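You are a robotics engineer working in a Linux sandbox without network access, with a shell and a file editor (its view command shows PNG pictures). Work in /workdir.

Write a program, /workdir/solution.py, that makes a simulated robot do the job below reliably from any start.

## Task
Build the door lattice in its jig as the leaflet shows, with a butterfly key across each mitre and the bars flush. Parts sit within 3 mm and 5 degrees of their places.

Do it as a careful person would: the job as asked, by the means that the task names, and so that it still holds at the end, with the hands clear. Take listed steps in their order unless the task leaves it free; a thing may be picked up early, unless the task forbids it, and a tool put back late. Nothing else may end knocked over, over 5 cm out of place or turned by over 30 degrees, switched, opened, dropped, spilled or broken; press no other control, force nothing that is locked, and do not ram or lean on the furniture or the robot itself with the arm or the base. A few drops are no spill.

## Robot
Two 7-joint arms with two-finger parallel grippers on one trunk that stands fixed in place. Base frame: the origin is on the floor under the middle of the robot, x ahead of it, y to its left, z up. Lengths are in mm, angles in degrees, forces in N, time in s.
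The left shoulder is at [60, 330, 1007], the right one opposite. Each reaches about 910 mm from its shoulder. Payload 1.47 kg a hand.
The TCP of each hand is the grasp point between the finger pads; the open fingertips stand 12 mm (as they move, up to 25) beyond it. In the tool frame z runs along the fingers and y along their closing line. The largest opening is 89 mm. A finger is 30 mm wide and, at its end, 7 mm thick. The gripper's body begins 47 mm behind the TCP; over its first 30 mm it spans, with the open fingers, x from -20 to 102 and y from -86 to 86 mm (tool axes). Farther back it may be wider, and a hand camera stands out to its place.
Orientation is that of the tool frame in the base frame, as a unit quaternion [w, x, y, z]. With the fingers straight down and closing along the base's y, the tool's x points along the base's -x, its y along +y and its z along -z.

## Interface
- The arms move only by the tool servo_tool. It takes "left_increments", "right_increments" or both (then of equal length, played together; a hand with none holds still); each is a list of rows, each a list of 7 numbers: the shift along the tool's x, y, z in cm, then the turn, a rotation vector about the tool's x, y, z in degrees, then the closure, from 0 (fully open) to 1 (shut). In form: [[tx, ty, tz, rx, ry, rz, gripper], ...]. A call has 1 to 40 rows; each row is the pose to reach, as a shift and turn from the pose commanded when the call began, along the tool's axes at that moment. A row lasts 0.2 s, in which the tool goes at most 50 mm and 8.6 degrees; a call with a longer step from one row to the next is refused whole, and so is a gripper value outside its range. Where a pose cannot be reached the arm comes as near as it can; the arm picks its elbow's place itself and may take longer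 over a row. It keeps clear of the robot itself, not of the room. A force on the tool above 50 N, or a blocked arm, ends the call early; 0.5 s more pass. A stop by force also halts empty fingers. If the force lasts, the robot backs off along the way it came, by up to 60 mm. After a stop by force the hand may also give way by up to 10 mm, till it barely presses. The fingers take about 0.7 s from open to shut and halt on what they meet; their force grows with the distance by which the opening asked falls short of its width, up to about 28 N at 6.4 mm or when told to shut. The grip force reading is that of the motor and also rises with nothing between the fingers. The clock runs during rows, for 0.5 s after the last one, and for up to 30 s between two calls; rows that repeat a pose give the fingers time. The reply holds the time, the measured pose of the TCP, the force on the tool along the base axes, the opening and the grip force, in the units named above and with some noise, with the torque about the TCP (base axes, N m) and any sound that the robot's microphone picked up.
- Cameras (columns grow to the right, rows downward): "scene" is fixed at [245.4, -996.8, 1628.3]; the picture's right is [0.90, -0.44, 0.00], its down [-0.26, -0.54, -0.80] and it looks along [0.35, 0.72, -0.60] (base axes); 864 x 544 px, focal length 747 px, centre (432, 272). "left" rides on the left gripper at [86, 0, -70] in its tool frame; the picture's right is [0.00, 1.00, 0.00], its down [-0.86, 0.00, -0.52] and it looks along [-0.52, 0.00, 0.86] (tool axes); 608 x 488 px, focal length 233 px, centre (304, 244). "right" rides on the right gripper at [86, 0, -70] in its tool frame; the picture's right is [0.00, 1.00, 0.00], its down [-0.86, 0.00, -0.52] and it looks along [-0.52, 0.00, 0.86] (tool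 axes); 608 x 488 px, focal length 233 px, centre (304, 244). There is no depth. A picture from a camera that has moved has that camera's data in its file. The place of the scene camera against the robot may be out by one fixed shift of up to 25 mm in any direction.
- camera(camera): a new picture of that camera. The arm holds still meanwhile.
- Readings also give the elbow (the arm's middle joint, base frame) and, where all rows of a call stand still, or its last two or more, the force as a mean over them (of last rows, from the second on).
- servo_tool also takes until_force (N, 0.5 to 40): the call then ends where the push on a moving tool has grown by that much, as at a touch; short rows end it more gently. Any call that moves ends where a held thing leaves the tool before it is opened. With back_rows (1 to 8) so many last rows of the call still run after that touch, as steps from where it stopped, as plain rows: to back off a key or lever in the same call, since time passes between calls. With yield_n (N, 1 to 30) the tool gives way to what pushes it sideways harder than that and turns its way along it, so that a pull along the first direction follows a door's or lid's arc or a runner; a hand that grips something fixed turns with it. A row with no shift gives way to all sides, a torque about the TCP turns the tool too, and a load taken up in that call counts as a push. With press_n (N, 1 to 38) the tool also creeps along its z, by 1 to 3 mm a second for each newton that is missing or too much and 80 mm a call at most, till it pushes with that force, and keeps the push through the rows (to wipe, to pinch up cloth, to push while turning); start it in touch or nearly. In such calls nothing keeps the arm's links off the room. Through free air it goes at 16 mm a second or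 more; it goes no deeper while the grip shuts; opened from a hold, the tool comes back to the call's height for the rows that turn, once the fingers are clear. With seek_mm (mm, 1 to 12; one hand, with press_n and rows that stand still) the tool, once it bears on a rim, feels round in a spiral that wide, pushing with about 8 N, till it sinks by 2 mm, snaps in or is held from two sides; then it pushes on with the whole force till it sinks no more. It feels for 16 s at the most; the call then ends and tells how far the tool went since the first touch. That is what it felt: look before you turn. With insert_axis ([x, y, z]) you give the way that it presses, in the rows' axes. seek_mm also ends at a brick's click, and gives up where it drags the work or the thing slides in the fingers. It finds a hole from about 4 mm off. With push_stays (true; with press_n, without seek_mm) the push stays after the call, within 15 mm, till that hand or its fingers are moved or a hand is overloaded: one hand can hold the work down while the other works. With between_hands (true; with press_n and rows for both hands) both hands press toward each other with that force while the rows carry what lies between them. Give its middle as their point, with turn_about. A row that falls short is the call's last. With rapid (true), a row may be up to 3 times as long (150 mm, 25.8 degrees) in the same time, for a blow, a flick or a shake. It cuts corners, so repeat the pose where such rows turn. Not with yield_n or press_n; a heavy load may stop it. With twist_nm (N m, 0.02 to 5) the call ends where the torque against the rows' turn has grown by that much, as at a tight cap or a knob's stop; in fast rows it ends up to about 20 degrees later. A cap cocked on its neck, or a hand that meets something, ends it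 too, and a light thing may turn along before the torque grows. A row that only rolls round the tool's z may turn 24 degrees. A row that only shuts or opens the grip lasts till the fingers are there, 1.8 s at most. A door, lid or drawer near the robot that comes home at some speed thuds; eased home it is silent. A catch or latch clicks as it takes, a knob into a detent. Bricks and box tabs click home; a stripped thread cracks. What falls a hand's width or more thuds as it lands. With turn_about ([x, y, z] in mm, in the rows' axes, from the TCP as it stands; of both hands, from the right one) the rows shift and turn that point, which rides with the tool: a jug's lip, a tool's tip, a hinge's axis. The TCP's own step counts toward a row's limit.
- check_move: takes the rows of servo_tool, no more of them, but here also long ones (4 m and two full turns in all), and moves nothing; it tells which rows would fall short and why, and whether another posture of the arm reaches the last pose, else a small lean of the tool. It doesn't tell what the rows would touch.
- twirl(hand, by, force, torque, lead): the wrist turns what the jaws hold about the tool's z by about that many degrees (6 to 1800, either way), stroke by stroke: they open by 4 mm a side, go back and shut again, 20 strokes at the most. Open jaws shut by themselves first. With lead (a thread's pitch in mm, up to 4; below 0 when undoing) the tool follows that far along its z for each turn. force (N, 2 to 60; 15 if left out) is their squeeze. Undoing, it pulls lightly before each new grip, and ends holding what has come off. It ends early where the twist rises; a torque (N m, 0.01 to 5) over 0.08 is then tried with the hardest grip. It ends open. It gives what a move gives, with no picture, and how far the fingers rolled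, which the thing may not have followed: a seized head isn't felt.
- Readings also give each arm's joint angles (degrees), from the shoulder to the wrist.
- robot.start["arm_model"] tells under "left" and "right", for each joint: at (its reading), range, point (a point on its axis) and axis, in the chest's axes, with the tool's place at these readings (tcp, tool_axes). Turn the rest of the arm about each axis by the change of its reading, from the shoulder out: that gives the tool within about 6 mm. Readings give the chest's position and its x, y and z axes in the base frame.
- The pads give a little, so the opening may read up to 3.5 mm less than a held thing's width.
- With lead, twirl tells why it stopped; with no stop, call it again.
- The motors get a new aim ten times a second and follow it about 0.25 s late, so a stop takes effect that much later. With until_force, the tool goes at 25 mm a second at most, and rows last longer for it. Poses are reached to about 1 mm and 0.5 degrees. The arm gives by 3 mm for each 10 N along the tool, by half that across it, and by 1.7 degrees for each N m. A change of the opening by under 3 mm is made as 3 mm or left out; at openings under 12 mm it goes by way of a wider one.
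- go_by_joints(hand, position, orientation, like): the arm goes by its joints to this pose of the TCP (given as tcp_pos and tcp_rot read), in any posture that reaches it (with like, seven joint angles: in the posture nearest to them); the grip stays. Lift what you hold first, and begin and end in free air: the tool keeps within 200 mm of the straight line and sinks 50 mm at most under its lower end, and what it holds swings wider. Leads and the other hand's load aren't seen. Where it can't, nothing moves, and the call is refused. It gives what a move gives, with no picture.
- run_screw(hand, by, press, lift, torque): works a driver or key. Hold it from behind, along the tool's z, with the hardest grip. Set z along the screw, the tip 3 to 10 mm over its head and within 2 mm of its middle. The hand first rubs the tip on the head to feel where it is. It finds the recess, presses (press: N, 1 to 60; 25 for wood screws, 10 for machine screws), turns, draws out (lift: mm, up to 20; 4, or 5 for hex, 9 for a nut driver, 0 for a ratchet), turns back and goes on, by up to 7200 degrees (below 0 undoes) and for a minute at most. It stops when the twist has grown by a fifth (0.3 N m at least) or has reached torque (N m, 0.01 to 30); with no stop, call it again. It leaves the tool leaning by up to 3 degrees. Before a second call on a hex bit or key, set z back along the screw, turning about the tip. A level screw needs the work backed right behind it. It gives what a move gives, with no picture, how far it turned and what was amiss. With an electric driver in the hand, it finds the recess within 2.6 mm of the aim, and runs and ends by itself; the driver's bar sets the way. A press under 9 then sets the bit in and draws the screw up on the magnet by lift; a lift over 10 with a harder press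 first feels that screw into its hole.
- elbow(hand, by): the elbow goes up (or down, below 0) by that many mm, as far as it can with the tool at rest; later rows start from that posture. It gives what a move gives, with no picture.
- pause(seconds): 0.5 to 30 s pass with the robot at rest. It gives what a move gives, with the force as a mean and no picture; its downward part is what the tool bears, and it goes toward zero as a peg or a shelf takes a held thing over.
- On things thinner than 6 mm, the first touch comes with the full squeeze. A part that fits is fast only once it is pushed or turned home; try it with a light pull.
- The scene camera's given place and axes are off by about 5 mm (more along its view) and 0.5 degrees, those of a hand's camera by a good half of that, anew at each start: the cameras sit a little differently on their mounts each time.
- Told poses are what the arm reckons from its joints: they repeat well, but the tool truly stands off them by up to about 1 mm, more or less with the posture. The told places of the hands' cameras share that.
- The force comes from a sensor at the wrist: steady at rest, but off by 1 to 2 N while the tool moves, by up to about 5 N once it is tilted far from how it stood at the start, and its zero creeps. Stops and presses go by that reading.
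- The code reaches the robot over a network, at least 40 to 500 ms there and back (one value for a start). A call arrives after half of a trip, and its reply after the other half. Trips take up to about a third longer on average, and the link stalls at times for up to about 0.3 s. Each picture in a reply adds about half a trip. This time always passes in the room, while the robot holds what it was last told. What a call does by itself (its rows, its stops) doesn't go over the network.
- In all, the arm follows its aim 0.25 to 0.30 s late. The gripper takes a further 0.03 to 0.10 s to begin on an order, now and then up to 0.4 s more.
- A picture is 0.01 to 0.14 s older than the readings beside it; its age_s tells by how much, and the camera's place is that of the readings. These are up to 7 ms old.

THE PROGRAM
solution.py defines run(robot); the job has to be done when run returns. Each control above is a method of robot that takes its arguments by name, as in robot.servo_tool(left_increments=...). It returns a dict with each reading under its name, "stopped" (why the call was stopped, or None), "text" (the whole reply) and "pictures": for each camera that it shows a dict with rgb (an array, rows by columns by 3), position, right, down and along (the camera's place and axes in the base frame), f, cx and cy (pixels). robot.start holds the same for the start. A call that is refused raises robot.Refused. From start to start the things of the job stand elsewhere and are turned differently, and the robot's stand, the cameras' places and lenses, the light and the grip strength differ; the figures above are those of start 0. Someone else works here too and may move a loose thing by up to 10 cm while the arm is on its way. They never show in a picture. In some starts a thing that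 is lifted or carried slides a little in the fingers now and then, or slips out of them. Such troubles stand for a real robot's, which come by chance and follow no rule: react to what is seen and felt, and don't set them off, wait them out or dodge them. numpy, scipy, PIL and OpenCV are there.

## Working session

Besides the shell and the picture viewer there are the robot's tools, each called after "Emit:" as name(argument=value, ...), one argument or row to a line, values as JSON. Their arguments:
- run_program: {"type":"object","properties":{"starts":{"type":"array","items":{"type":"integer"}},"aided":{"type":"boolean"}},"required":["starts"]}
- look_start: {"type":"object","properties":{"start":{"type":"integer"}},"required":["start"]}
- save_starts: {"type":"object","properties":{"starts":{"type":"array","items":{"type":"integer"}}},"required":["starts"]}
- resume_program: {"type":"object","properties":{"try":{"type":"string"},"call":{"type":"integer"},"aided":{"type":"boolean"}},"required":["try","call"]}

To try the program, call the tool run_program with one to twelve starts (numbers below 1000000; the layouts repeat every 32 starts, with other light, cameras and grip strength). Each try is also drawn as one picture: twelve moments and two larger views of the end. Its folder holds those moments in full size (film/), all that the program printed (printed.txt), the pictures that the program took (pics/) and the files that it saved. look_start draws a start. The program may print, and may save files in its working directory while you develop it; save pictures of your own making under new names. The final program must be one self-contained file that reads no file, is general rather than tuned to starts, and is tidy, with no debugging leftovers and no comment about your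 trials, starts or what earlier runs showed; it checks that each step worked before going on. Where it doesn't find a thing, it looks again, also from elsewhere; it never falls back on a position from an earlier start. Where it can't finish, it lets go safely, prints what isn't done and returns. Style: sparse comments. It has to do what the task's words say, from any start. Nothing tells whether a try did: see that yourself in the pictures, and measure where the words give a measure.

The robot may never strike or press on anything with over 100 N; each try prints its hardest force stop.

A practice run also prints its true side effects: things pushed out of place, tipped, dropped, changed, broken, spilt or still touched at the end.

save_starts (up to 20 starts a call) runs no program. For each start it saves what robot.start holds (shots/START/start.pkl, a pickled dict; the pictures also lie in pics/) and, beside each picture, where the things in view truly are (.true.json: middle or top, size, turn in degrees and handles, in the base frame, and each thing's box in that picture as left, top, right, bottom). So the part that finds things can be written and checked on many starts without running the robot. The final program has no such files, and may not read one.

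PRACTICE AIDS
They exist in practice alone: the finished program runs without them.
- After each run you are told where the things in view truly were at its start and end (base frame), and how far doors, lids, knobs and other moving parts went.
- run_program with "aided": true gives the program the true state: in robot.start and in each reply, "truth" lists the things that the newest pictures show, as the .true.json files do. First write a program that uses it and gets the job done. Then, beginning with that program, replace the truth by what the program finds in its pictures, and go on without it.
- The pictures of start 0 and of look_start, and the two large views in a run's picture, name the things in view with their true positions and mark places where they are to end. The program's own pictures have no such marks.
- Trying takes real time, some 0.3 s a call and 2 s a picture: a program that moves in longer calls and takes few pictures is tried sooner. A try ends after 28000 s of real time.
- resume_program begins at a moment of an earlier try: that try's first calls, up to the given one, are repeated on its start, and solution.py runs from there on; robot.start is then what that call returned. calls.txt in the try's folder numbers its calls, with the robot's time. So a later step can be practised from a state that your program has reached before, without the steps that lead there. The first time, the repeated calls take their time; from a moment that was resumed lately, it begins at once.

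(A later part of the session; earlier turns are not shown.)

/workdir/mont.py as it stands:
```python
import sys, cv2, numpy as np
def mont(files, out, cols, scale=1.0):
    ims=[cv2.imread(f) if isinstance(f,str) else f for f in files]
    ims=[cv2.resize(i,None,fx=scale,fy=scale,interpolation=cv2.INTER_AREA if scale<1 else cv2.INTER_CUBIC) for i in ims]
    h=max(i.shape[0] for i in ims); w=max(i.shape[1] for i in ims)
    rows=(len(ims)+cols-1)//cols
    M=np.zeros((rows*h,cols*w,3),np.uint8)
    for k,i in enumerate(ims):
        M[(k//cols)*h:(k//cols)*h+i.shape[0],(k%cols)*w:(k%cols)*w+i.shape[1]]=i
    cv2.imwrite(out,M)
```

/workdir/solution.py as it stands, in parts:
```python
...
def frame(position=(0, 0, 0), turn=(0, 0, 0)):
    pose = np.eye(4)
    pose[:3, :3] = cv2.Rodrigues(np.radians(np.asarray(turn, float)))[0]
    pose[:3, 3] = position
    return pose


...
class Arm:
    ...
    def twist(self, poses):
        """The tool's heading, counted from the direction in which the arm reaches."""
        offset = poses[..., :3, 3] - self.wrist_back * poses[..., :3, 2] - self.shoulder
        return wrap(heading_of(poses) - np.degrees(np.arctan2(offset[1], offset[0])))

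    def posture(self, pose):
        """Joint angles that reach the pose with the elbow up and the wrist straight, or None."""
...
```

```bash
cd /workdir && cat src/e_plan.py
```

```text
# Planning

MEETING_POINT, PASSING_ROOM, STAND_OFF = (520, 0, BENCH_HEIGHT + 140), 18.0, 90.0


@functools.lru_cache(maxsize=None)
def hand_points(opening):
    """Points along the edges of the hand's boxes, close together near the fingertips."""
    points = []
    for corners, (i, j) in itertools.product(corners_of(hand_boxes(opening)), BOX_EDGES):
        spacing = 2.2 if min(corners[i, 2], corners[j, 2]) > 0 else 4 if corners[j, 2] > 0 else 12
        points += list(np.linspace(corners[i], corners[j], int(np.linalg.norm(corners[j] - corners[i]) / spacing) + 2))
    return np.array(points)


def leaflet_gap(jig, points):
    """Distance of the points from the leaflet, which leans back from the jig's far edge."""
    x, y, z = np.moveaxis(apply(inv(jig.pose), points), -1, 0)
    return np.maximum.reduce([0.5 * z - 0.866 * (x - JIG_HALF - 6), np.abs(y) - 330, z - 275]).min(-1)


def viewpoint(arm, jig, point, distance, twist=0.0, lean=25.0):
    """A tool pose in reach from which the camera sees the point above the fingers."""
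    toward = unit((point - arm.shoulder) * (1, 1, 0))
    heading = np.degrees(np.arctan2(toward[1], toward[0])) + twist
    pose = leaning(point, heading, lean) @ frame(-(CAMERA_PLACE + distance * GAZE))
    while arm.slack(pose) < 30 or leaflet_gap(jig, apply(pose, hand_points(FULL_OPENING))) < 25:
        pose = frame(-10 * toward) @ pose
    return pose


class Relief:
    """Heights of the known things around a point, also grown sideways by several margins."""

    MARGINS, CELL, HALF = (0.5, 1.0, 1.5, 2.5, 4.0, 6.0), 0.5, 170

    def __init__(self, jig, things, centre):
        self.jig, self.origin = jig, np.asarray(centre[:2]) - self.HALF
        size = int(2 * self.HALF / self.CELL)
        self.heights = np.full((size, size), jig.pose[2, 3], np.float32)
        prisms = [corners for thing in things for corners in apply(thing.pose, thing.shape.corners)]
        prisms += list(apply(jig.pose, corners_of([box(-91, 91, -91, 91, 0, JIG_PLATE)])))
        cells = np.indices((size, size)).transpose(1, 2, 0) * self.CELL + self.origin
        for corners in prisms:
            low, high = self.index(corners.min(0) - 1), self.index(corners.max(0) + 1)
            window = np.s_[low[0]:high[0], low[1]:high[1]]
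            sides = ConvexHull(corners[:, :2]).equations
            inside = (cells[window] @ sides[:, :2].T + sides[:, 2] < 0.01).all(2)
            self.heights[window] = np.maximum(self.heights[window], inside * corners[:, 2].max())

    def index(self, points):
        index = np.rint((points[..., :2] - self.origin) / self.CELL).astype(int).clip(0, len(self.heights) - 1)
        return index[..., 0], index[..., 1]

    def grown(self):
        kernels = [cv2.getStructuringElement(cv2.MORPH_ELLIPSE, (int(2 * m / self.CELL) + 1,) * 2) for m in self.MARGINS]
        return np.dstack([cv2.dilate(self.heights, kernel) for kernel in kernels])

    def clearance(self, tool, opening):
        points = apply(tool, hand_points(opening))
        if leaflet_gap(self.jig, points) < 3:
            return 0.0
        points = points[points[:, 2] < self.jig.pose[2, 3] + 60]
        free = (self.grown[self.index(points)] + 0.9 < points[:, 2:]).all(0)
        return max(itertools.compress(self.MARGINS, free), default=0.0)


class Grip:
    """A way to hold a part; the toe lies between the lowest corners of the two pads."""

    def __init__(self, toe, heading, lean, width, cost, spares=(4.6, 8.6, 13), lying=np.eye(4)):
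        self.pose = inv(lying) @ leaning(toe, heading, lean) @ frame((15 * np.sign(lean), 0, -tip_length(width)))
        self.width, self.openings, self.cost = width, [width + spare for spare in spares], cost
        self.snug = spares[0] < 3
        self.note = (np.round(toe, 1), heading, lean, width, turn_of(lying).round())  # DBG


def grips_across(width, top, toe_heights, places, lying=np.eye(4)):
    for (toe, extra), place, heading, lean in itertools.product(toe_heights, places, (0, 180), (10, 20, 30, 40)):
        slope = np.tan(np.radians(lean))
        back = (min((top - toe) / slope, 28) - (top - toe) * slope) / 2 * np.cos(np.radians(heading))
        yield Grip((place - back, 0, toe), heading, lean, width,
                   extra + abs(place) / 30 + abs(lean - 21) / 20, lying=lying)


def rail_grips():
    yield from grips_across(32, 22, ((5, 0), (10, 0.5), (15, 3)), (0, 25, -25, 50, -50))
    # With the fingertips in two pockets, the hand can stand in front of the rail.
    for (place, width), lean in itertools.product(((0, 43.3), (46, 31.3), (-46, 31.3)), (14, 18, 22, 26)):
        toe = (place, 11.2 + 30 * np.cos(np.radians(lean)), 4.3)
        yield Grip(toe, -90, lean, width, 1 + abs(place) / 40 + lean / 10, (2.0,))


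def bar_grips(notches_up):
    yield from grips_across(8, 18, ((6.8, 0), (11.5, 2)), (0, 46))
    for (place, width), lean in itertools.product(((0, 42.9), (46, 30.9), (-46, 30.9)), (15, 25, 35, 45)):
        if notches_up:
            yield Grip((place, -2, 10.3), 90, lean, width, 1 + abs(place) / 40 + lean / 25, (2.4,))


def key_grips():
    for (toe, extra), lean in itertools.product(((5.0, 0), (9.5, 1)), (10, 20, 30, 40)):
        yield Grip((0, -7, toe), 90, lean, 27.7, extra + abs(lean - 16) / 12)
        yield Grip((-14.5, 0, toe), 0, lean, 15.6, extra + 4 + lean / 30)


def toppled_grips(kind):
    """Grips for a part that has fallen over; by a corner, a key can be tipped through a right angle."""
    if kind == "key":
        turns = [turn_of(frame(turn=(0, pitch, 0)) @ frame(turn=turn))
                 for turn in ((0, 0, 0), (0, 0, 90), (90, 0, 0)) for pitch in (0, 45, 90)]
        places, cost = (0,), 5
    else:
        turns, places, cost = ((90, 0, 0), (-90, 0, 0), (180, 0, 0)), (0, 46, -46), 0
    for turn in turns:
        lying = resting(kind, turn)
        _, width, top = np.ptp(apply(lying, SHAPES[kind].hull), axis=0)
        toes = ((max(1.8, top - 13), cost), (max(top / 2, top - 7), cost + 4))
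        yield from grips_across(width, top, toes, places, lying)


GRIPS = {kind: [*grips, *toppled_grips(kind)] for kind, grips in (
    ("rail", rail_grips()), ("key", key_grips()), ("lower bar", bar_grips(True)), ("upper bar", bar_grips(False)))}
Hold = collections.namedtuple("Hold", "cost pose opening")
Plan = collections.namedtuple("Plan", "cost part arm grip opening start goal relay", defaults=[None])


def strain(arm, tool):
    """How awkward this tool pose is for the arm."""
    slack = min(arm.slack(tool), arm.slack(raised(tool, 50)))
    twist = abs(arm.twist(tool))
    return np.inf if slack < 10 or twist > 150 else 40 / slack + (twist / 110) ** 2 + max(0, slack - 400) / 60


def holds(jig, things, arms, part, picking=True):
    """For each arm and grip that can hold the part: the cost, the part's pose and the opening."""
    relief, options = Relief(jig, things + [part], part.pose[:3, 3]), {}
    for pose, grip in itertools.product(like_poses(part.kind, part.pose), GRIPS[part.kind]):
        tool = pose @ grip.pose
        costs = [strain(arm, tool) for arm in arms if tool[2, 2] < -0.4 and abs(tool[2, 1]) < 0.72]
        if min(costs, default=np.inf) < np.inf:
            gap, opening = max((relief.clearance(tool, o), -o) for o in grip.openings[:3 if picking else 1])
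            for arm, cost in zip(arms, costs if gap else ()):
                cost += (3 if picking else 0.5) / gap
                if cost < options.get((arm, grip), (np.inf,))[0]:
                    options[arm, grip] = Hold(cost, pose, -opening)
    return options


def in_reach(way, hold):
    arm, grip = way
    return arm.posture(hold.pose @ grip.pose) is not None


def best_plan(part, takes, gives, setbacks):
    """The easiest arm and grip that serve both for taking the part and for putting it down."""
    costs = {way: takes[way].cost + gives[way].cost + way[1].cost + setbacks[way] for way in takes if way in gives}
    for way in sorted(costs, key=costs.get)[:6]:
        if in_reach(way, takes[way]) and in_reach(way, gives[way]):
            return Plan(costs[way], part, *way, takes[way].opening, takes[way].pose, gives[way].pose)
    return None


def hands_gap(tool, opening, other_tool, other_opening):
    points = apply(inv(other_tool) @ tool, hand_points(opening))[:, None]
    boxes = corners_of(hand_boxes(other_opening))
    return np.maximum(boxes.min(1) - points, points - boxes.max(1)).max(2).min()


@functools.lru_cache(maxsize=None)
def meeting(kind, giver, grip, taker, next_grip):
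    """Strain and pose of a part in mid-air, as each arm takes it, where both can hold it; or None."""
    options = []
    for twin in like_poses(kind, np.eye(4)):
        tools = np.array([grip.pose, twin @ next_grip.pose])
        if (np.ptp(tools[:, 0, 3]) < 40
                or hands_gap(tools[0], grip.width + PASSING_ROOM, tools[1], next_grip.width + PASSING_ROOM) < 25):
            continue
        roll = np.degrees(np.arctan2(-tools[:, 1, 2].sum(), -tools[:, 2, 2].sum()))
        for yaw, extra in itertools.product(range(0, 360, 30), (0, -15, 15)):
            pose = flat(*MEETING_POINT, yaw) @ frame(turn=(roll + extra, 0, 0))
            giving, taking = pose @ tools
            if apply(giving - taking, (0, 0, -250))[1] * giver.sign > 200:
                options.append((strain(giver, giving) + strain(taker, taking) + abs(extra) / 50, pose, pose @ twin))
    for cost, pose, same in sorted(options, key=lambda option: option[0])[:3]:
        ends = [(arm, tool @ frame((0, 0, -back))) for back in (0, STAND_OFF)
                for arm, tool in ((giver, pose @ grip.pose), (taker, same @ next_grip.pose))]
        if cost < np.inf and all(arm.posture(tool) is not None for arm, tool in ends):
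            return cost, pose, same
    return None


def relay_plan(part, takes, gives, setbacks):
    """The easiest way for one arm to take the part and for the other to put it down."""
    def costs(ways):
        return {way: hold.cost + way[1].cost + setbacks[way] for way, hold in ways.items() if not way[1].snug}

    firsts, seconds = costs(takes), costs(gives)
    pairs = {(a, b): firsts[a] + seconds[b] for a in firsts for b in seconds if a[0] is not b[0]}
    for first, second in sorted(pairs, key=pairs.get):
        take, give, met = takes[first], gives[second], meeting(part.kind, *first, *second)
        if met and in_reach(first, take) and in_reach(second, give):
            relay = Plan(0.0, part, *second, second[1].width + PASSING_ROOM, met[2], give.pose)
            return Plan(pairs[first, second] + met[0], part, *first, take.opening, take.pose, met[1], relay)
    return None


def cheapest(plans):
    return min(filter(None, plans), key=lambda plan: plan.cost, default=None)


def lattice_places():
    """Name, kind and pose in the jig of every part, in the order of the leaflet."""
    sides = (("near", -90), ("right", 0), ("far", 90), ("left", 180))
    for name, yaw in sides:
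        yield f"{name} rail", "rail", flat(0, 0, JIG_FLOOR, yaw) @ flat(0, -RAIL_OFFSET, 0)
    for (near, x), (side, y) in itertools.product((("far", 1), ("near", -1)), (("left", 1), ("right", -1))):
        yield f"{near} {side} key", "key", flat(x * RAIL_OFFSET, y * RAIL_OFFSET, FRAME_TOP - 8, -45 * x * y)
    for number, line in enumerate(BAR_LINES, 1):
        yield f"lower bar {number}", "lower bar", flat(-line, 0, FRAME_TOP - 18, 90)
    for number, line in enumerate(BAR_LINES, 1):
        yield f"upper bar {number}", "upper bar", flat(0, -line, FRAME_TOP - 18)


PLACES = {name: Thing(kind, pose) for name, kind, pose in lattice_places()}
```

```bash
cd /workdir && cat src/f_bench.py
```

```text
# The bench

class Bench:
    """The arms, what is known of the things on the bench, and the ways to look at them."""

    def __init__(self, robot):
        self.arms = [Arm(robot, side) for side in ("left", "right")]
        self.jig, self.rack, self.things, self.bounds = None, None, [], None
        self.glimpse, self.random = None, np.random.default_rng(0)

    @property
    def level(self):
        return self.jig.pose[2, 3] if self.jig else BENCH_HEIGHT

    def spot(self, x, y):
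        return apply(self.jig.pose, (x, y, 0))

    def others(self, part):
        return [thing for thing in self.things if thing is not part]

    def loose(self, *kinds):
        return [thing for thing in self.things if thing.kind in kinds and not thing.settled]

    def missing(self, *kinds):
        return [kind for kind in kinds if sum(thing.kind == kind for thing in self.things) < 4]

    def aloft(self, arm, pose):
        lowest = min(apply(pose, arm.outline())[:, 2].min(), pose[2, 3] - 37)
        return raised(pose, max(0, self.level + TRAVEL_HEIGHT - lowest))

    def rise(self, arm):
        if apart(arm.aim, self.aloft(arm, arm.aim))[0] > 3:
            arm.glide(self.aloft(arm, arm.aim), stride=10)

    def cross(self, arm, goal):
        """Goes over the bench, by way of the front if the leaflet is in the way."""
        self.rise(arm)
        if min(leaflet_gap(self.jig, apply(pose, arm.outline())) for pose in arm.sweep(goal)[1:-1]) < 20:
            for pose in (arm.aim, goal):
                back = self.spot(-30, 0)[0] - pose[0, 3]
                if back < -5:
                    arm.swing(frame((back, 0, 0)) @ pose)
        arm.swing(goal)

    def park(self, arm):
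        goal = leaning((400, 520 * arm.sign, self.level + 260), 0, 10)
        if apart(arm.pose, goal)[0] > 20:
            self.cross(arm, goal)

    def travel(self, arm, goal):
        """Sends the other arm aside and goes to the goal from above."""
        self.park(self.arms[arm is self.arms[0]])
        above = self.aloft(arm, goal)
        self.cross(arm, above)
        if apart(above, goal)[0] > 1 and arm.glide(goal, stride=5, until_force=6):
            raise Trouble("the hand met something on its way down")

    def look(self, arm):
        """A picture that is placed by the nearer of jig and rack."""
        shot = arm.shoot()
        told = shot.tool
        if arm.held:
            arm.held.pose = told @ arm.grip
        landmarks = [thing for thing in self.others(self.rack) if thing.settled]
        if self.rack and apart(told, self.rack.pose)[0] < apart(told, self.jig.pose)[0]:
            landmarks = [self.rack]
        fit_camera(shot, self.things, landmarks)
        arm.drift = arm.bias @ told @ inv(shot.tool)
        return shot

    def visit(self, arm, poses):
        """Brings the open hand to each of the poses that it can reach, one at a time."""
        for pose in poses:
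            if arm.posture(pose) is not None:
                self.travel(arm, pose)
                if arm.closure:
                    arm.open_to(FULL_OPENING)
                yield

    def find_jig(self):
        for x, y, height in ((440, 200, 300), (400, 170, 340), (470, 260, 320)):
            for arm in self.arms:
                arm.swing(leaning((x, y * arm.sign, self.level + height), 0, 36), 0)
            for arm in self.arms[::-1]:
                for share, jig in candidates(["jig"], [arm.shoot()], [], ((650, 0), (350, 500)), self.level,
                                             freedom=NEAR_LEVEL, most=4):
                    dbg('jig', share, six(jig.pose))  # DBG
                    if share > 0.6:
                        self.jig = Thing("jig", flat(*jig.pose[:3, 3], (yaw_of(jig.pose) + 45) % 90 - 45), True)
                        self.things.append(self.jig)
                        return
        raise Trouble("the jig wasn't found")

    def calibrate(self, arm):
        """Learns how the camera sits on the hand; gives the jig's pose as this arm reckons it."""
        shots, jig = [], Thing("jig", self.jig.pose)
        angles = ((0, 22), (50, 35), (115, 5), (0, 52), (-50, 35), (-115, 5), (0, -8))
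        for distance in (260, 300, 230):
            poses = [viewpoint(arm, self.jig, self.spot(-20, 0), distance, *angle) for angle in angles]
            shots += [arm.shoot() for _ in self.visit(arm, poses)]
            error = fit_mount(shots, jig)
            if error is not None:
                arm.mount_error = error
                return jig.pose
        raise Trouble("the jig can't be seen well enough")

    def tour(self, count):
        """Looks over the whole bench, from other places each time, and takes stock."""
        stops = ((-150, 90, 18), (-150, 270, 18), (-150, 450, 18), (110, 460, 36), (90, 280, 33), (50, 90, 25))
        distance, twist = ((230, 0), (280, 35), (250, -35))[count % 3]
        shots, region = [], (self.spot(60, 0)[:2], (305, 600 + 40 * min(count, 2)))
        for arm in self.arms:
            poses = [viewpoint(arm, self.jig, self.spot(x, y * arm.sign), distance, twist * arm.sign, lean)
                     for x, y, lean in stops]
            shots += [self.look(arm) for _ in self.visit(arm, poses)]
        dbg('tour', shots=shots, things=self.things)  # DBG
        for share, rack in () if self.rack else candidates(["rack"], shots, self.things, region, self.level, most=4):
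            if share > 0.5:
                self.rack, rack.settled = rack, True
                self.things.append(rack)
                break
        self.take_stock(shots, region)
        if self.rack:
            likeness(self.rack, shots, self.things)

    def survey(self):
        self.find_jig()
        left, right = self.arms
        self.jig.pose = self.calibrate(right)
        left.bias = self.calibrate(left) @ inv(self.jig.pose)
        for count in range(3):
            if self.missing(*GRIPS):
                self.tour(count)
        corners = apply(inv(self.jig.pose), np.vstack([thing.hull for thing in self.things]))[:, :2]
        self.bounds = corners.min(0), corners.max(0)

    def inspect(self, point, distance=220):
        """Pictures of a place from three sides."""
        point = np.array([*point[:2], self.level + 15])
        arm = min(self.arms, key=lambda arm: np.linalg.norm(point - arm.shoulder)
                  + 0.3 * np.linalg.norm(point - arm.pose[:3, 3]))
        poses = [viewpoint(arm, self.jig, point, distance, *angle) for angle in ((55, 36), (0, 16), (-55, 36))]
        shots = [self.look(arm) for _ in self.visit(arm, poses)]
        if not shots:
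            raise Trouble("a place can't be looked at")
        dbg('inspect', point, shots=shots, things=self.things)  # DBG
        return shots

    def take_stock(self, shots, region):
        """Forgets the loose parts that aren't where they were, and seeks all that are missing."""
        for part in self.loose(*GRIPS):
            within = (np.abs(part.pose[:2, 3] - region[0]) < region[1]).all()
            if within and likeness(part, shots, self.things, unseen=1.0) < CONVINCING - 0.04:
                dbg('gone', part.kind, six(part.pose), part.note)  # DBG
                self.things.remove(part)
        searches = [(kinds, region, 0) for kinds in (["rail"], BARS, ["key"])]
        if self.rack:
            searches.insert(1, (BARS, (self.rack.pose[:2, 3], (115, 130)), 5))
        for kinds, area, height in searches:
            found = candidates(kinds, shots, self.things, area, self.level + height)
            for share, part in found if self.missing(*kinds) else ():
                if share > CONVINCING and self.missing(part.kind):
                    dbg('found', part.kind, round(share, 2), six(part.pose))  # DBG
                    self.things.append(part)
                if not self.missing(*kinds):
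                    break
        self.glimpse = None
        for kind in self.missing(*GRIPS)[::-1]:
            share, part = find_stray(kind, shots, self.things, region, self.level, self.random)
            if part: dbg('anyhow', kind, round(share, 2), six(part.pose))  # DBG
            if share > CONVINCING:
                self.things.append(part)
            elif part:
                self.glimpse = part

    def search(self, kind, last_seen, count):
        """Looks where a part last was, then where something like it shows, then over the whole bench."""
        self.glimpse = last_seen
        for everywhere in (False, False, True, False):
            if everywhere:
                self.tour(count)
            elif self.glimpse:
                point = self.glimpse.pose[:2, 3]
                self.take_stock(self.inspect(point, 200 + 25 * (count % 3)), (point, (260, 260)))
            if not self.missing(kind):
                return

    def on_bench(self, points):
        """Whether the points lie amid the things that showed where the bench is."""
        points = apply(inv(self.jig.pose), points)[:, :2]
        return (points == points.clip(*self.bounds)).all()

    def free_spots(self, part, turn):
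        """Poses on the bench with room all round, the handy ones first."""
        others, lying = self.others(part), resting(part.kind, turn)
        taken = cKDTree(np.vstack([apply(thing.pose, thing.shape.points)[:, :2] for thing in others]))
        fixtures = [thing for thing in others if thing.kind in FIXTURES]
        spots = [self.spot(x, y) for x in range(-185, 100, 15) for y in range(-450, 550, 25)]
        used = []
        for spot, yaw in itertools.product(sorted(spots, key=lambda s: np.hypot(s[0] - 480, s[1])), range(0, 360, 30)):
            pose = flat(*spot, yaw) @ lying
            points = apply(pose, part.shape.points[::12])
            if (self.on_bench(points)
                    and all(yaw != old or np.linalg.norm(spot - at) > 90 for at, old in used)
                    and not any(t.shape.contains(apply(inv(t.pose), [spot + (0, 0, 3)]))[0] for t in fixtures)
                    and taken.query(points[:, :2])[0].min() > 18 and leaflet_gap(self.jig, points) > 20):
                used.append((spot, yaw))
                yield pose
```

```bash
cd /workdir && cat src/g_job.py
```

```text
# Handling parts

class Handler(Bench):
    """Takes, carries and puts down parts."""

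    def check_held(self, arm):
        """Measures how the part sits in the fingers."""
        shot, part = self.look(arm), arm.held
        expected = part.pose = shot.tool @ arm.grip
        dbg('shot', shot=shot, things=self.things)  # DBG
        share = fit_held(part, shot, self.things)
        dbg('held', round(part.note[1], 2), 'slip', six(inv(expected) @ part.pose), 'w', arm.opening)  # DBG
        if part.note[0] > 1: dbg('  WIDE', round(share, 2), six(inv(expected) @ part.pose))  # DBG
        if share > 0.5:
            arm.grip = inv(shot.tool) @ part.pose
        if share <= 0.5 or apart(part.pose, expected)[1] > 12:
            raise Trouble(f"the {part.kind} has slid in the fingers")

    def take(self, plan):
        arm, part, grip = plan.arm, plan.part, plan.grip
        part.pose = plan.start
        self.travel(arm, self.aloft(arm, arm.bias @ part.pose @ grip.pose))
        arm.open_to(65)
        for height in (24, 0):
            shot = self.look(arm)
            before = part.pose  # DBG
            share = fit_thing(part, [shot], self.things, ON_LEVEL, (7, 4, 3, 2, 1.5) if height else (5, 3, 2, 1.5))
            dbg('seen', round(share, 2), six(inv(before) @ part.pose), 'drift', six(inv(shot.tool) @ inv(arm.bias) @ arm.drift @ shot.tool)[:3], arm.opening, shot=shot, things=self.things)  # DBG
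            if share < 0.45:
                raise Trouble(f"the {part.kind} isn't where it was")
            arm.closure = 1 - plan.opening / FULL_OPENING
            goal = arm.drift @ raised(part.pose, height) @ grip.pose
            arm.glide(raised(goal, arm.aim[2, 3] - goal[2, 3] - 1), goal, stride=4, until_force=4)
            if apart(arm.pose, goal)[0] > 2.5:
                dbg('short', six(inv(goal) @ arm.pose), arm.opening)  # DBG
                raise Trouble(f"the fingers didn't get round the {part.kind}")
        arm.open_to(0)
        if abs(arm.opening - grip.width) > 2:
            dbg('width', arm.opening)  # DBG
            arm.open_to(max(plan.opening, arm.opening + 3.4))
            raise Trouble(f"the fingers didn't shut on the {part.kind}")
        arm.hold(part, grip.snug)
        self.rise(arm)
        self.check_held(arm)

    def release(self, arm, pose):
        arm.held.pose, arm.held = pose, None
        arm.let_go()
        dbg('  open', arm.width, arm.opening, arm.force)  # DBG
        self.rise(arm)

    def set_down(self, arm, pose):
        self.travel(arm, self.aloft(arm, arm.bias @ pose @ inv(arm.grip)))
        with contextlib.suppress(Trouble):
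            self.check_held(arm)
        arm.glide(arm.drift @ raised(pose, -6) @ inv(arm.grip), stride=4, until_force=4)
        self.release(arm, pose)

    def insert(self, arm, goal):
        def tool(height):
            return arm.drift @ raised(goal, height) @ inv(arm.grip)

        rim = self.level + FRAME_TOP - goal[2, 3]
        arm.drift = arm.bias
        self.travel(arm, self.aloft(arm, tool(0)))
        self.check_held(arm)
        for radius in (1.0, 1.2, 1.6, 2.2, 2.8):
            arm.glide(tool(rim + 4), stride=5, until_force=10)
            self.check_held(arm)
            arm.glide(tool(rim + 2.5), stride=2)
            left = arm.work_down(tool(0), 8 if arm.held.kind in BARS else 5, radius)
            dbg('  insert', round(left, 2), six(inv(goal) @ inv(arm.drift) @ arm.pose @ arm.grip), arm.force)  # DBG
            if left < 2 + radius:
                self.release(arm, goal)
                return
        raise Trouble(f"the {arm.held.kind} didn't go in")

    def hand_over(self, giver, pose, plan):
        """Holds the part out at the pose, where the other arm takes it as planned."""
        taker, part = plan.arm, plan.part
        self.travel(giver, giver.bias @ pose @ inv(giver.grip))
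        taker.open_to(plan.opening)
        stand_off = taker.bias @ plan.start @ plan.grip.pose @ frame((0, 0, -STAND_OFF))
        taker.swing(stand_off)
        taker.glide(stand_off @ frame((0, 0, STAND_OFF - 35)), stride=5, until_force=4)
        seen = Thing(part.kind, plan.start)
        shot = self.look(taker)
        share = fit_thing(seen, [shot], [], (2, 2, 2, 0.5, 1, 1), (7, 5, 3, 2, 1.5))
        dbg('offered', round(share, 2), six(inv(plan.start) @ seen.pose), shot=shot, things=[self.jig, seen])  # DBG
        if share > 0.3 and not taker.glide(taker.drift @ seen.pose @ plan.grip.pose, stride=4, until_force=4):
            taker.open_to(0)
        dbg('passed', taker.opening, taker.force)  # DBG
        if abs(taker.opening - plan.grip.width) > 3:
            taker.open_to(plan.opening)
            taker.glide(stand_off)
            raise Trouble(f"the {part.kind} couldn't be passed to the other hand")
        giver.held = None
        giver.open_to(giver.width + PASSING_ROOM)
        giver.glide(giver.aim @ frame((0, 0, -STAND_OFF)), stride=10)
        taker.open_to(0)
        part.pose = seen.pose
        taker.hold(part, False)

    def measure(self, arm, part):
        """Fits the part to two pictures from the raised hand."""
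        shots = [self.look(arm)]
        across = flat(0, 0, 0, yaw_of(part.pose))[:3, 1] if part.kind != "key" else np.array([1.0, 0, 0])
        toward = np.sign(across @ (-2, np.sign(arm.shoulder[1] - arm.aim[1, 3]), 0))
        arm.glide(frame(60 * toward * across) @ arm.aim)
        shots.append(self.look(arm))
        share = fit_thing(part, shots, self.things, IN_SEAT, (6, 4, 3, 2, 1.5))
        dbg('measured', round(share, 2), shots=shots, things=self.things)  # DBG
        if share < 0.45:
            arm.held = part
            raise Trouble(f"the {part.kind} isn't where it was put")

    def point_at(self, point):
        """Brings shut fingers over what lies at a point; gives the arm and its pose in touch with that."""
        relief = Relief(self.jig, self.things, point)
        top = (*point[:2], relief.heights[relief.index(point)])
        tips = [Grip(top, heading, lean, 0, lean / 40) for heading in range(0, 360, 30) for lean in (10, 25, 40)]
        costs = {(arm, tip): strain(arm, tip.pose) + tip.cost for tip in tips for arm in self.arms
                 if relief.clearance(raised(tip.pose, 3), 0)}
        for arm, tip in sorted(costs, key=costs.get)[:6]:
            if arm.posture(tip.pose) is not None:
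                self.travel(arm, self.aloft(arm, arm.bias @ tip.pose))
                self.look(arm)
                arm.open_to(0)
                return arm, arm.drift @ tip.pose
        raise Trouble("a part is out of the fingers' reach")

    def press(self, part):
        """Works the higher end of a part down with the shut fingers, and measures the part anew."""
        rise = part.pose[2, 0] * part.shape.high[0]
        along = np.sign(rise) * 46 * (abs(rise) > 0.5 and part.kind != "key")
        arm, touch = self.point_at(part.hull.mean(0) + along * part.pose[:3, 0])
        left = arm.work_down(raised(touch, -12), 12, 1.5)
        dbg('pressed', left - 12)  # DBG
        if fit_thing(part, self.inspect(part.pose[:3, 3], 200), self.things, IN_SEAT, (6, 4, 3, 2, 1.5)) < 0.45:
            raise Trouble(f"the {part.kind} has moved under the fingers")

    def drag(self, part):
        """Draws a part that is hemmed in to where it can be taken, with shut fingers on its top."""
        others = self.others(part)
        relief = Relief(self.jig, others, part.pose[:3, 3])
        points = apply(part.pose, part.shape.points - 2 * part.shape.outward)

        def hindrance(shift):
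            path = points + np.linspace(0.1, 1, 10)[:, None, None] * shift
            blocked = (relief.heights[relief.index(path)] > path[..., 2]).mean()
            return blocked + np.linalg.norm(shift) / 5000 + (not self.on_bench(path[-1].mean(0)[None]))

        shifts = [flat(0, 0, 0, yaw)[:3, 0] * length for yaw in range(0, 360, 20) for length in (20, 35, 55)]
        for shift in sorted(shifts, key=hindrance)[:24]:
            if holds(self.jig, others, self.arms, Thing(part.kind, frame(0.8 * shift) @ part.pose)):
                arm, touch = self.point_at(part.hull.mean(0))
                dbg('drag', shift)  # DBG
                if arm.glide(raised(touch, -20), stride=2, until_force=3):
                    arm.glide(frame(shift) @ arm.aim, stride=3, until_force=12)
                part.pose = frame(shift) @ part.pose
                return
        raise Trouble(f"the {part.kind} lies so that it can't be taken")

    def resting_place(self, arm):
        """Where the held part can be put down: on a face if the hand allows, else as it is."""
        part = arm.held
        part.pose = arm.pose @ arm.grip
        for turn in (part.tip, turn_of(part.pose)):
            poses = (pose for pose in self.free_spots(part, turn) if strain(arm, pose @ inv(arm.grip)) < 1.2)
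            for pose in itertools.islice(poses, 25):
                tool, relief = pose @ inv(arm.grip), Relief(self.jig, self.others(part), pose[:3, 3])
                if relief.clearance(raised(tool, 4), arm.width + 6) > 2 and arm.posture(tool) is not None:
                    return pose
        raise Trouble(f"there is no room to put the {part.kind} down")

    def clear_hands(self):
        """Puts down what a hand still holds, and lifts both hands off the work."""
        for arm in self.arms:
            part, arm.held = arm.held, None
            if part:
                arm.open_to(0)
            if part and arm.opening > 3:
                arm.held, arm.width = part, arm.opening
                self.rise(arm)
                self.set_down(arm, self.resting_place(arm))
            self.rise(arm)


# The job

class Builder(Handler):
    def __init__(self, robot):
        super().__init__(robot)
        self.placed, self.amiss, self.current = {}, [], None
        self.setbacks, self.presses = collections.Counter(), collections.Counter()

    def holds(self, part, pose, picking=True):
        return holds(self.jig, self.others(part), self.arms, Thing(part.kind, pose), picking)

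    def on_jig(self, part):
        points = apply(inv(self.jig.pose) @ part.pose, part.shape.points)
        return (np.abs(points[:, :2]) < JIG_HALF - 8).all(1).any()

    def choose(self, parts, goal):
        """A plan that brings one of the parts to the goal, or else to where it can be taken in a better way."""
        takes = {part: self.holds(part, part.pose) for part in parts}
        gives = self.holds(parts[0], goal, False)
        return (cheapest(best_plan(part, takes[part], gives, self.setbacks) for part in parts)
                or cheapest(self.stopover(part, takes[part], gives) for part in parts if takes[part]))

    def stopover(self, part, takes, gives):
        """A plan that leaves the part on the bench, if it can a quarter turn nearer to upright."""
        upside_down = part.up[2] < 0 and part.kind != "key"
        for turn in dict.fromkeys([(90 if upside_down else 0, 0, 0), part.tip]):
            plans = []
            for pose in itertools.islice(self.free_spots(part, turn), 24 if any(turn) else 70):
                there = self.holds(part, pose)
                first = best_plan(part, takes, there, self.setbacks)
                if not first and turn != part.tip and part.kind != "key":
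                    first = relay_plan(part, takes, there, self.setbacks)
                if first:
                    second = best_plan(part, there, gives, self.setbacks)
                    plans.append(first._replace(cost=first.cost + (second.cost if second else 100 + 500 / len(there))))
                if sum(plan.cost < 100 for plan in plans) > 7:
                    break
            if plans:
                return cheapest(plans)
        return None

    def bring(self, kind, goal):
        """Moves a part to the goal, or a step toward it; one that lies on the jig comes first."""
        parts = [part for part in self.loose(kind) if self.on_jig(part)] or self.loose(kind)
        plan = self.choose(parts, goal)
        self.current = plan.part if plan else parts[0]
        if plan is None:
            self.drag(self.current)
            raise Trouble(f"the {kind} had to be dragged clear")
        dbg('==', kind, plan.arm.side, plan.grip.note, plan.opening, round(plan.cost, 1), six(plan.start), six(plan.goal), plan.relay and plan.relay.grip.note)  # DBG
        self.presses[plan.part] = 0
        self.setbacks[plan.arm, plan.grip] += 0.7
        self.take(plan)
        if plan.relay:
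            self.hand_over(plan.arm, plan.goal, plan.relay)
            plan = plan.relay
        if offsets(Thing(kind, plan.goal), goal)[0] < 1:
            self.insert(plan.arm, plan.goal)
            self.measure(plan.arm, plan.part)
        else:
            self.set_down(plan.arm, plan.goal)

    def step(self, name):
        """Does the next thing that the named place needs."""
        kind, goal = PLACES[name].kind, self.jig.pose @ PLACES[name].pose
        if not self.loose(kind):
            raise Trouble(f"no {kind} is to be seen")
        part = min(self.loose(kind), key=lambda part: offsets(part, goal))
        sideways, height = offsets(part, goal)
        if sideways < 30: dbg('OFFSETS', round(sideways, 2), round(height, 2), six(inv(goal) @ min(like_poses(kind, part.pose), key=lambda p: apart(p, goal)[1])))  # DBG
        leeway = 0.5 if self.presses[part] else 0.0
        if sideways < 2.1 + leeway and height < 1.7 + leeway:
            part.pose, part.settled = flat(*part.hull.mean(0)[:2], goal[2, 3], yaw_of(part.pose)), True
            self.placed[name] = part
            self.setbacks.clear()
        elif sideways < 4 and self.presses[part] < 2:
            self.current = part
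            self.presses[part] += 1
            self.press(part)
        else:
            self.bring(kind, goal)

    def review(self, kind):
        """Measures all that is built; a key or a part of this kind that doesn't sit right is loose again."""
        shots, self.amiss = self.inspect(self.spot(0, 0), 250), []
        for name, part in list(self.placed.items()):
            seen = Thing(part.kind, part.pose)
            share = fit_thing(seen, shots, self.others(part), IN_SEAT, (4, 3, 2, 1.5))
            dbg('FINAL', name, round(share, 2), np.round(offsets(seen, self.jig.pose @ PLACES[name].pose), 2))  # DBG
            if share < 0.45 or max(offsets(seen, self.jig.pose @ PLACES[name].pose)) > 2.8:
                self.amiss.append(name)
                if part.kind in (kind, "key"):
                    part.pose, part.settled = seen.pose, False
                    del self.placed[name]
        if any(name not in self.placed for name in self.amiss):
            self.take_stock(shots, (self.spot(0, 0)[:2], (200, 200)))

    def recover(self, kind, count):
        """Frees the hands and finds out how things lie after a step has gone wrong."""
        self.clear_hands()
        if self.current in self.loose(*GRIPS):
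            self.things.remove(self.current)
        self.search(kind, self.current, count)
        if self.placed and self.current and self.on_jig(self.current):
            self.review(kind)

    def complete(self, names):
        """Fills the named places in their order, and makes sure of them."""
        troubles, troubled = 0, False
        for _ in range(60):
            name = next((name for name in names if name not in self.placed), None)
            if name != getattr(self, 'told', 0): self.told = name; dbg('#####', name or 'review')  # DBG
            kind = PLACES[name or names[-1]].kind
            try:
                if troubled:
                    self.recover(kind, troubles)
                    troubled = False
                elif name:
                    self.step(name)
                else:
                    self.review(kind)
                    if len(self.placed) == len(names):
                        return
            except Trouble as trouble:
                dbg('TROUBLE', trouble)  # DBG
                troubles, troubled = troubles + 1, True
                if troubles > 12:
                    raise
        raise Trouble(f"the {kind}s don't come to sit right")

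    def build(self):
        self.survey()
        for count in range(4, len(PLACES) + 1, 4):
            self.complete(list(PLACES)[:count])

    def withdraw(self):
        for action in (self.clear_hands, self.clear_hands, *(functools.partial(self.park, a) for a in self.arms)):
            with contextlib.suppress(Trouble):
                action()


def run(robot):
    builder = Builder(robot)
    try:
        builder.build()
    except Trouble as trouble:
        print(f"Stopped: {trouble}.")
    builder.withdraw()
    undone = [name for name in PLACES if name not in builder.placed or name in builder.amiss]
    print(f"Not done: {', '.join(undone)}." if undone else "The lattice is built.")
```

```bash
cd /workdir && cat src/z_run.py tmp/zz_inject.py mk.sh ed.py
```

```text
import pickle, time, traceback
np.set_printoptions(precision=2,suppress=True,linewidth=190)
def six(T): return np.r_[T[:3,3],turn_of(T)].round(2)
def pack(s): return dict(rgb=cv2.imencode('.png',s.image.astype(np.uint8))[1],f=s.focal,cx=s.centre[0]+.5,cy=s.centre[1]+.5),s.camera,s.mount,s.opening
class Counted:
    n=0; clock=0
    def __init__(s,r): s.r=r; s.start=r.start; s.Refused=r.Refused
    def __getattr__(s,k):
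        f=getattr(s.r,k)
        def g(**kw):
            if Counted.n>1500: raise RuntimeError('too long')
            Counted.n+=1; o=f(**kw); Counted.clock=o.get('clock',Counted.clock)
            st=o.get('stopped')
            if st and 'as much as was asked' not in st: print(Counted.n,'STOP',st)
            for key in o:
                if 'sound' in key or 'heard' in key: print(Counted.n,'SOUND',key,o[key])
            extra=[l for l in o['text'].splitlines() if l and not l.startswith(('clock','left_','right_','chest','stopped','picture')) and 'allow a turn' not in l]
            if extra and k!='camera': print(Counted.n,'TEXT',extra)
            return o
        return g
import builtins
def print(*a):
    with open('log.txt','a') as f: builtins.print(*a,file=f)
def dbg(*a,shot=None,shots=None,things=None):
    print(Counted.n,*a)
    if shot is not None: pickle.dump((pack(shot),[(t.kind,t.pose,t.settled) for t in things]),open(f's{Counted.n:04d}.pkl','wb'))
    if shots is not None: pickle.dump(([pack(s) for s in shots],[(t.kind,t.pose,t.settled) for t in things]),open(f'm{Counted.n:04d}.pkl','wb'))
real_run=run
def run(robot):
    try: real_run(Counted(robot)); print('END', Counted.n, Counted.clock)
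    except Exception: print(traceback.format_exc())

class Inject: rng=None; n=0; last=None
plain_insert=Handler.insert
def insert(self,arm,goal):
    if Inject.rng is None: Inject.rng=np.random.default_rng(int(abs(self.jig.pose[0,3])*1e6)%99991)
    rng=Inject.rng
    if not arm.snug and Inject.n<5 and arm.held is not Inject.last and rng.random()<.27:
        Inject.n+=1; Inject.last=held=arm.held
        mid=between(arm.aim,self.aloft(arm,arm.bias@goal@inv(arm.grip)),min(1,rng.uniform(0,1.2)))
        if arm.posture(mid) is not None: self.travel(arm,self.aloft(arm,mid))
        dbg('INJECT',held.kind)
        arm.held=None; s=rng.choice((-1,1)); arm.glide(arm.aim@frame(turn=(s*rng.uniform(0,30),0,0)))
        back=arm.aim; arm.open_to(arm.width+12); arm.open_to(0); arm.held=held
    plain_insert(self,arm,goal)
Handler.insert=insert
cat src/*.py > solution.py; python -m pyflakes solution.py 2>/dev/null || python -m py_compile solution.py
def sub(f,a,b):
    f='src/'+f; s=open(f).read(); assert s.count(a)==1,(f,a,s.count(a)); open(f,'w').write(s.replace(a,b))
def cut(f,a,b,new):
    f='src/'+f; s=open(f).read(); i=s.index(a); j=s.index(b,i) if b else len(s); open(f,'w').write(s[:i]+new+s[j:])
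```

```bash
cd /workdir && grep -n "" runs/023_start6/log.txt | awk -F: '{print}' | sed -n '1,400p' | grep -n -B22 -A22 -m1 "refused" | cut -c1-330
```

```text
97-97:218 ##### far left key
98-98:218 == key right (array([ 0. , -7. ,  9.5]), 90, 40, 27.7, array([0., 0., 0.])) 40.7 7.4 [ 541.55 -183.3   739.32   -0.     -0.    -71.98] [828.94  40.77 761.31   0.     0.   -44.77] None
99-99:226 seen 1.0 [ 0.16 -0.09  0.01  0.   -0.   -0.34] drift [-0.32 -0.53 -0.14] 64.4
100-100:228 seen 1.0 [-0.15  0.13  0.01  0.    0.    0.25] drift [ 0.09 -0.63 -0.34] 40.5
101-101:232 shot
102-102:232 held 1.0 slip [ 0.67  0.82  0.   -0.   -0.    0.12] w 28.1
103-103:236 shot
104-104:236 held 1.0 slip [-0.21 -0.15 -0.    0.    0.   -0.08] w 28.1
105-105:238 shot
106-106:238 held 1.0 slip [-0.06 -0.01 -0.    0.    0.   -0.04] w 28.1
107-107:240    caught 5.5 [ 0.64 -0.33] [ 0.6 -1.3 -0.1]
108-108:242    caught -0.3 [-0.86  0.07] [ 0.  -1.6  2.4]
109-109:242   insert -0.3 [-0.58 -0.65 -0.33 -0.14 -0.25  0.37] [ 0.  -1.6  2.4]
110-110:243   open 28.1 32.8 [ 0.3 -1.3  2.4]
111-111:247 measured 0.98
112-112:247 OFFSETS 0.36 -0.42 [-0.31 -0.03 -0.44 -0.07 -0.06  0.19]
113-113:247 ##### far right key
114-114:247 == key right (array([ 0. , -7. ,  9.5]), 90, 40, 27.7, array([0., 0., 0.])) 40.7 6.7 [ 526.91 -286.26  739.31    0.     -0.    -63.5 ] [ 829.82 -177.23  761.31   -0.     -0.   -134.77] None
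115-115:254 seen 1.0 [ 0.02 -0.02  0.   -0.    0.   -0.62] drift [-0.75 -0.2  -0.53] 64.8
116-116:256 seen 1.0 [ 0.12  0.12  0.01 -0.   -0.    0.13] drift [-0.89 -0.26 -0.35] 40.8
117-117:260 shot
118-118:260 held 1.0 slip [-0.64 -0.5   0.    0.   -0.    0.03] w 28.1
119:119:261 refused it found no way there; nothing moved [ 554.18 -276.8   835.56]
120-120:263 refused it found no way there; nothing moved [ 592.37 -261.52  835.54]
121-121:265 refused it found no way there; nothing moved [ 630.42 -246.69  835.36]
122-122:267 refused it found no way there; nothing moved [ 668.74 -230.96  835.51]
123-123:269 refused it found no way there; nothing moved [ 706.38 -216.42  835.54]
124-124:271 refused it found no way there; nothing moved [ 744.74 -200.89  835.51]
125-125:273 refused it found no way there; nothing moved [ 782.85 -185.39  835.21]
126-126:274 TEXT ['right hand out of reach, approached as far as the arm can: row 1 (row 1: the arm is stretched; short by 21.0 mm and 4.0 degrees)']
127-127:275 refused it found no way there; nothing moved [ 821.47 -169.84  835.45]
128-128:276 TEXT ['right hand out of reach, approached as far as the arm can: row 1 (row 1: the arm is stretched; short by 21.0 mm and 4.0 degrees)']
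129-129:277 shot
130-130:277 held 0.95 slip [ 0.38 -0.25  0.   -0.    0.    0.06] w 28.1
131-131:278 TEXT ['right hand out of reach, approached as far as the arm can: row 1 (row 1: the arm is stretched; short by 4.0 mm and 1.0 degrees)']
132-132:279 shot
133-133:279 held 0.9 slip [ 0.09 -0.03  0.    0.   -0.   -0.  ] w 28.1
134-134:280 TEXT ['right hand out of reach, approached as far as the arm can: row 2 (row 2: the arm is stretched; short by 4.0 mm and 1.0 degrees)']
135-135:281 TEXT ['right hand out of reach, approached as far as the arm can: row 2 (row 2: the arm is stretched; short by 4.0 mm and 1.0 degrees)']
136-136:281    caught 34.74 [-77.04 -28.43] [ 0.5 -2.9  0.6]
137-137:282 TROUBLE a move was refused: row 1 steps farther than a row can; nothing moved
138-138:284 refused it found no way there; nothing moved [ 717.89 -175.73  834.51]
139-139:286 refused it found no way there; nothing moved [ 691.8  -151.37  834.64]
140-140:288 refused it found no way there; nothing moved [ 665.76 -126.83  835.08]
141-141:290 refused it found no way there; nothing moved [ 639.61 -102.67  834.91]
```

```bash
cd /workdir && sed -n '255,285p' runs/023_start6/calls.txt | cut -c1-420; cat off.py; cat t3.py
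```

```text
255 356.0 s servo_tool
256 356.1 s camera
257 358.4 s servo_tool
258 359.6 s servo_tool
259 361.6 s servo_tool
260 361.6 s camera
261 364.1 s servo_tool
262 365.3 s servo_tool
263 366.8 s servo_tool
264 368.1 s servo_tool
265 369.4 s servo_tool
266 370.9 s servo_tool
267 371.8 s servo_tool
268 372.6 s servo_tool
269 372.7 s camera
270 374.2 s servo_tool
271 374.3 s camera
272 375.7 s servo_tool
273 376.9 s servo_tool
274 378.0 s servo_tool
275 379.8 s servo_tool
276 381.4 s servo_tool
277 383.1 s servo_tool
278 384.8 s servo_tool
279 386.5 s servo_tool
280 388.2 s servo_tool
281 389.2 s servo_tool
282 390.1 s servo_tool
283 390.2 s camera
284 391.5 s servo_tool
285 392.7 s servo_tool
import glob,pickle,time,sys
exec(''.join(open(f).read() for f in sorted(glob.glob('src/[a-y]_*.py'))))
from mont import mont
np.set_printoptions(precision=2,suppress=True,linewidth=170)
def survey_data(n):
    D=pickle.load(open(sorted(glob.glob(f'runs/*_start{n}/survey.pkl'))[0],'rb')); S=[]
    for side,p,pose,w in D:
        told=frame(p['position'],turn_of(np.array([p['right'],p['down'],p['along']]).T)); s=Shot(p,told,inv(pose)@told,w); s.side=side; S.append(s)
    return S
def draw(shot,things,sc=2,gam=.8):
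    im=cv2.resize((255*(shot.image[...,::-1].clip(0,255)/255.)**gam).astype(np.uint8),None,fx=sc,fy=sc,interpolation=cv2.INTER_CUBIC)
    for t in things:
        P=apply(t.pose,t.shape.points); i=shot.in_sight(P,t,things)
        for u in ((shot.project(P[i])+.5)*sc).astype(int): im[u[1],u[0]]=(0,255,255) if t.settled else (255,0,255)
    return im
JIGS={0:(722,79),1:(671,28),2:(622,129),3:(670,29),4:(720,29),5:(621,-21),6:(720,-72),7:(671,-21),8:(671,30),9:(621,79),10:(671,79),11:(621,-22),12:(620,29),13:(672,78),14:(671,-72),15:(570.5,-20.4),16:(721,28),17:(670,128),18:(722,27),19:(672,-20),20:(720,78),21:(671,-21),22:(672,77),23:(670,78),24:(721,-22),25:(622,80),26:(722,-20),27:(621,28),28:(720,78),29:(721,129),30:(720,30),31:(622,77)}
import json,os
def tour_data(n):
    J,D=pickle.load(open(sorted(glob.glob(f'runs/*_start{n}/tour.pkl'))[0],'rb'))
    return Thing('jig',J,True),[Shot(*d) for d in D]
NOM=np.eye(4); NOM[:3,:3]=np.array([[0,1,0],[-.8568,0,-.5157],[-.5157,0,.8568]]).T; NOM[:3,3]=(86,0,-70)
def pic(f,opening=89):
    j=json.load(open(f[:-3]+'json')); j['rgb']=cv2.imread(f)[...,::-1]
    return Shot(j,frame(j['position'],turn_of(np.array([j['right'],j['down'],j['along']]).T)),NOM,opening)
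def calib_data(n,side):
    d=os.path.dirname(sorted(glob.glob(f'runs/*_start{n}/tour.pkl'))[0])
    return [pic(f) for f in sorted(glob.glob(f'{d}/pics/*_{side}.png'))[2:-6]]
class FakeRobot:
    start=pickle.load(open('shots/0/start.pkl','rb'))
def scene_data(n): return [Thing(k,p) for k,p in pickle.load(open(f'tmp/scene{n}.pkl','rb'))]
def load(f):
    (p,cam,m,o),T=pickle.load(open(f,'rb')); p['rgb']=cv2.imdecode(p['rgb'],1)
    return Shot(p,cam,m,o),[Thing(*t) for t in T]
def six(T): return np.r_[T[:3,3],turn_of(T)].round(2)
def unpack(d):
    p,cam,m,o=d; p=dict(p); p['rgb']=cv2.imdecode(p['rgb'],1); return Shot(p,cam,m,o)
def tour2(n):
    J,D=pickle.load(open(sorted(glob.glob(f'runs/*_start{n}/tour2.pkl'))[-1],'rb'))
    jig=Thing('jig',J,True); S=[unpack(d) for d in D]
    own=Thing('jig',J); fit_thing(own,[S[0],S[5]],[],(9,9,9,0,0,9),(6,4,3,2))
    for s in S[:6]: s.camera=J@inv(own.pose)@s.camera
    for s in S: fit_camera(s,[jig],[jig])
    return jig,S
def dbg(*a,**k): print(*a)
def loadm(f):
    D,T=pickle.load(open(f,'rb')); return [unpack(d) for d in D],[Thing(*t) for t in T]
from off import *
def setup(n):
    T=scene_data(n); job=Builder(FakeRobot); job.things=T; job.jig,job.rack=T[:2]; T[0].settled=T[1].settled=True
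    c=apply(inv(job.jig.pose),np.vstack([t.hull for t in T]))[:,:2]; job.bounds=c.min(0),c.max(0)
    return job
def chain(job,parts,goal):
    out=[]
    for k in range(5):
        b=job.choose(parts,goal)
        if not b: out.append('NONE'); break
        o=f'{b.arm.side[0].upper()}{b.grip.width:.0f}/{b.grip.note[2]}:{b.cost:.0f}'
        if b.relay: o+=f'~{six(b.goal)[3:].round()}{b.relay.grip.width:.0f}/{b.relay.grip.note[2]}'; b=b.relay
        b.part.pose=b.goal; fin=offsets(b.part,goal)[0]<1
        out.append(o+('' if fin else f'>>{six(inv(job.jig.pose)@b.goal)[[0,1]].round()}'))
        if fin: b.part.settled=True; break
    else: out.append('LOOP')
    return ' '.join(out)
if __name__=='__main__':
  for n in map(int,sys.argv[1:]):
    job=setup(n); t=time.time()
    print(n,job.jig.pose[:2,3].round(),*[chain(job,job.loose(p.kind),job.jig.pose@p.pose) for p in PLACES.values()],f'{time.time()-t:.0f}s',flush=True)
```

```bash
cd /workdir && cat > tmp/probe.py <<'EOF'

def run(robot):
    import builtins
    P=builtins.print
    P([k for k in robot.start])
    try:
        s=robot.start
        if 'arm_model' not in s: s=dict(s); 
        P('right joints',robot.start['right_joint angles'],robot.start['right_tcp_pos'],robot.start['right_tcp_rot'],robot.start['right_elbow'])
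        P('left joints',robot.start['left_joint angles'],robot.start['left_tcp_pos'])
        arm=Arm(robot,'right')
        P(arm.limits.T)
        P('twist',arm.twist(arm.pose),'posture here',arm.posture(arm.pose))
        goal=frame((38,15,0))@arm.pose
        P('posture goal',arm.posture(goal))
        x,y,z,w=(float(v) for v in Rotation.from_matrix(goal[:3,:3]).as_quat())
        for like in (arm.posture(goal).tolist(),arm.joints.tolist(),None):
            try:
                r=robot.go_by_joints(hand='right',position=goal[:3,3].tolist(),orientation=[w,x,y,z],**({'like':like} if like else {}))
                P('ok',r['right_joint angles']); break
            except robot.Refused as e: P('refused',e)
    except Exception: P(traceback.format_exc())
EOF
sh mk.sh; cat tmp/probe.py >> solution.py; ls runs | tail -10
```

```text
022_start6
022_start8
023_start1
023_start15
023_start16
023_start29
023_start3
023_start5
023_start6
023_start9
```

Emit:
resume_program(
  try="023_start6",
  call=259,
)

```text
start 6: the program ran to its end; ended at 363 s after 1 calls; force stops 0; side effects: butterfly key is still touched; picture: runs/024_start6/film.png
truly, at the start (base frame, mm): 
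truly, at the end (base frame, mm): 
['stopped', 'text', 'clock', 'left_tcp_pos', 'left_tcp_rot', 'left_ft_force', 'left_torque', 'left_width', 'left_grasp_force', 'left_joint angles', 'left_elbow', 'right_tcp_pos', 'right_tcp_rot', 'right_ft_force', 'right_torque', 'right_width', 'right_grasp_force', 'right_joint angles', 'right_elbow', "right joints allow a turn about the tool's z of", 'chest position', 'chest axes', 'pictures', 'arm_model']
right joints [9.9, 2.9, -2.9, 143.6, 111.6, 13.0, -126.9] [515.9, -291.1, 835.3] [-0.076, 0.916, 0.213, 0.332] [127.1, -321.0, 1296.9]
left joints [-29.5, -23.3, -1.9, 136.8, 5.3, 57.9, -33.8] [401.3, 519.0, 999.6]
[[-175. -116. -175.   -3. -175.  -95. -175.]
 [ 175.  118.  175.  181.  175.  178.  175.]]
twist 31.619010784837315 posture here [   7.33    2.95   -0.17  143.56  111.5    12.85 -126.88]
posture goal [   9.54    8.98   -0.48  136.23  109.1    11.44 -122.77]
ok [10.8, 8.8, -1.9, 136.4, 109.2, 11.6, -122.7]
```

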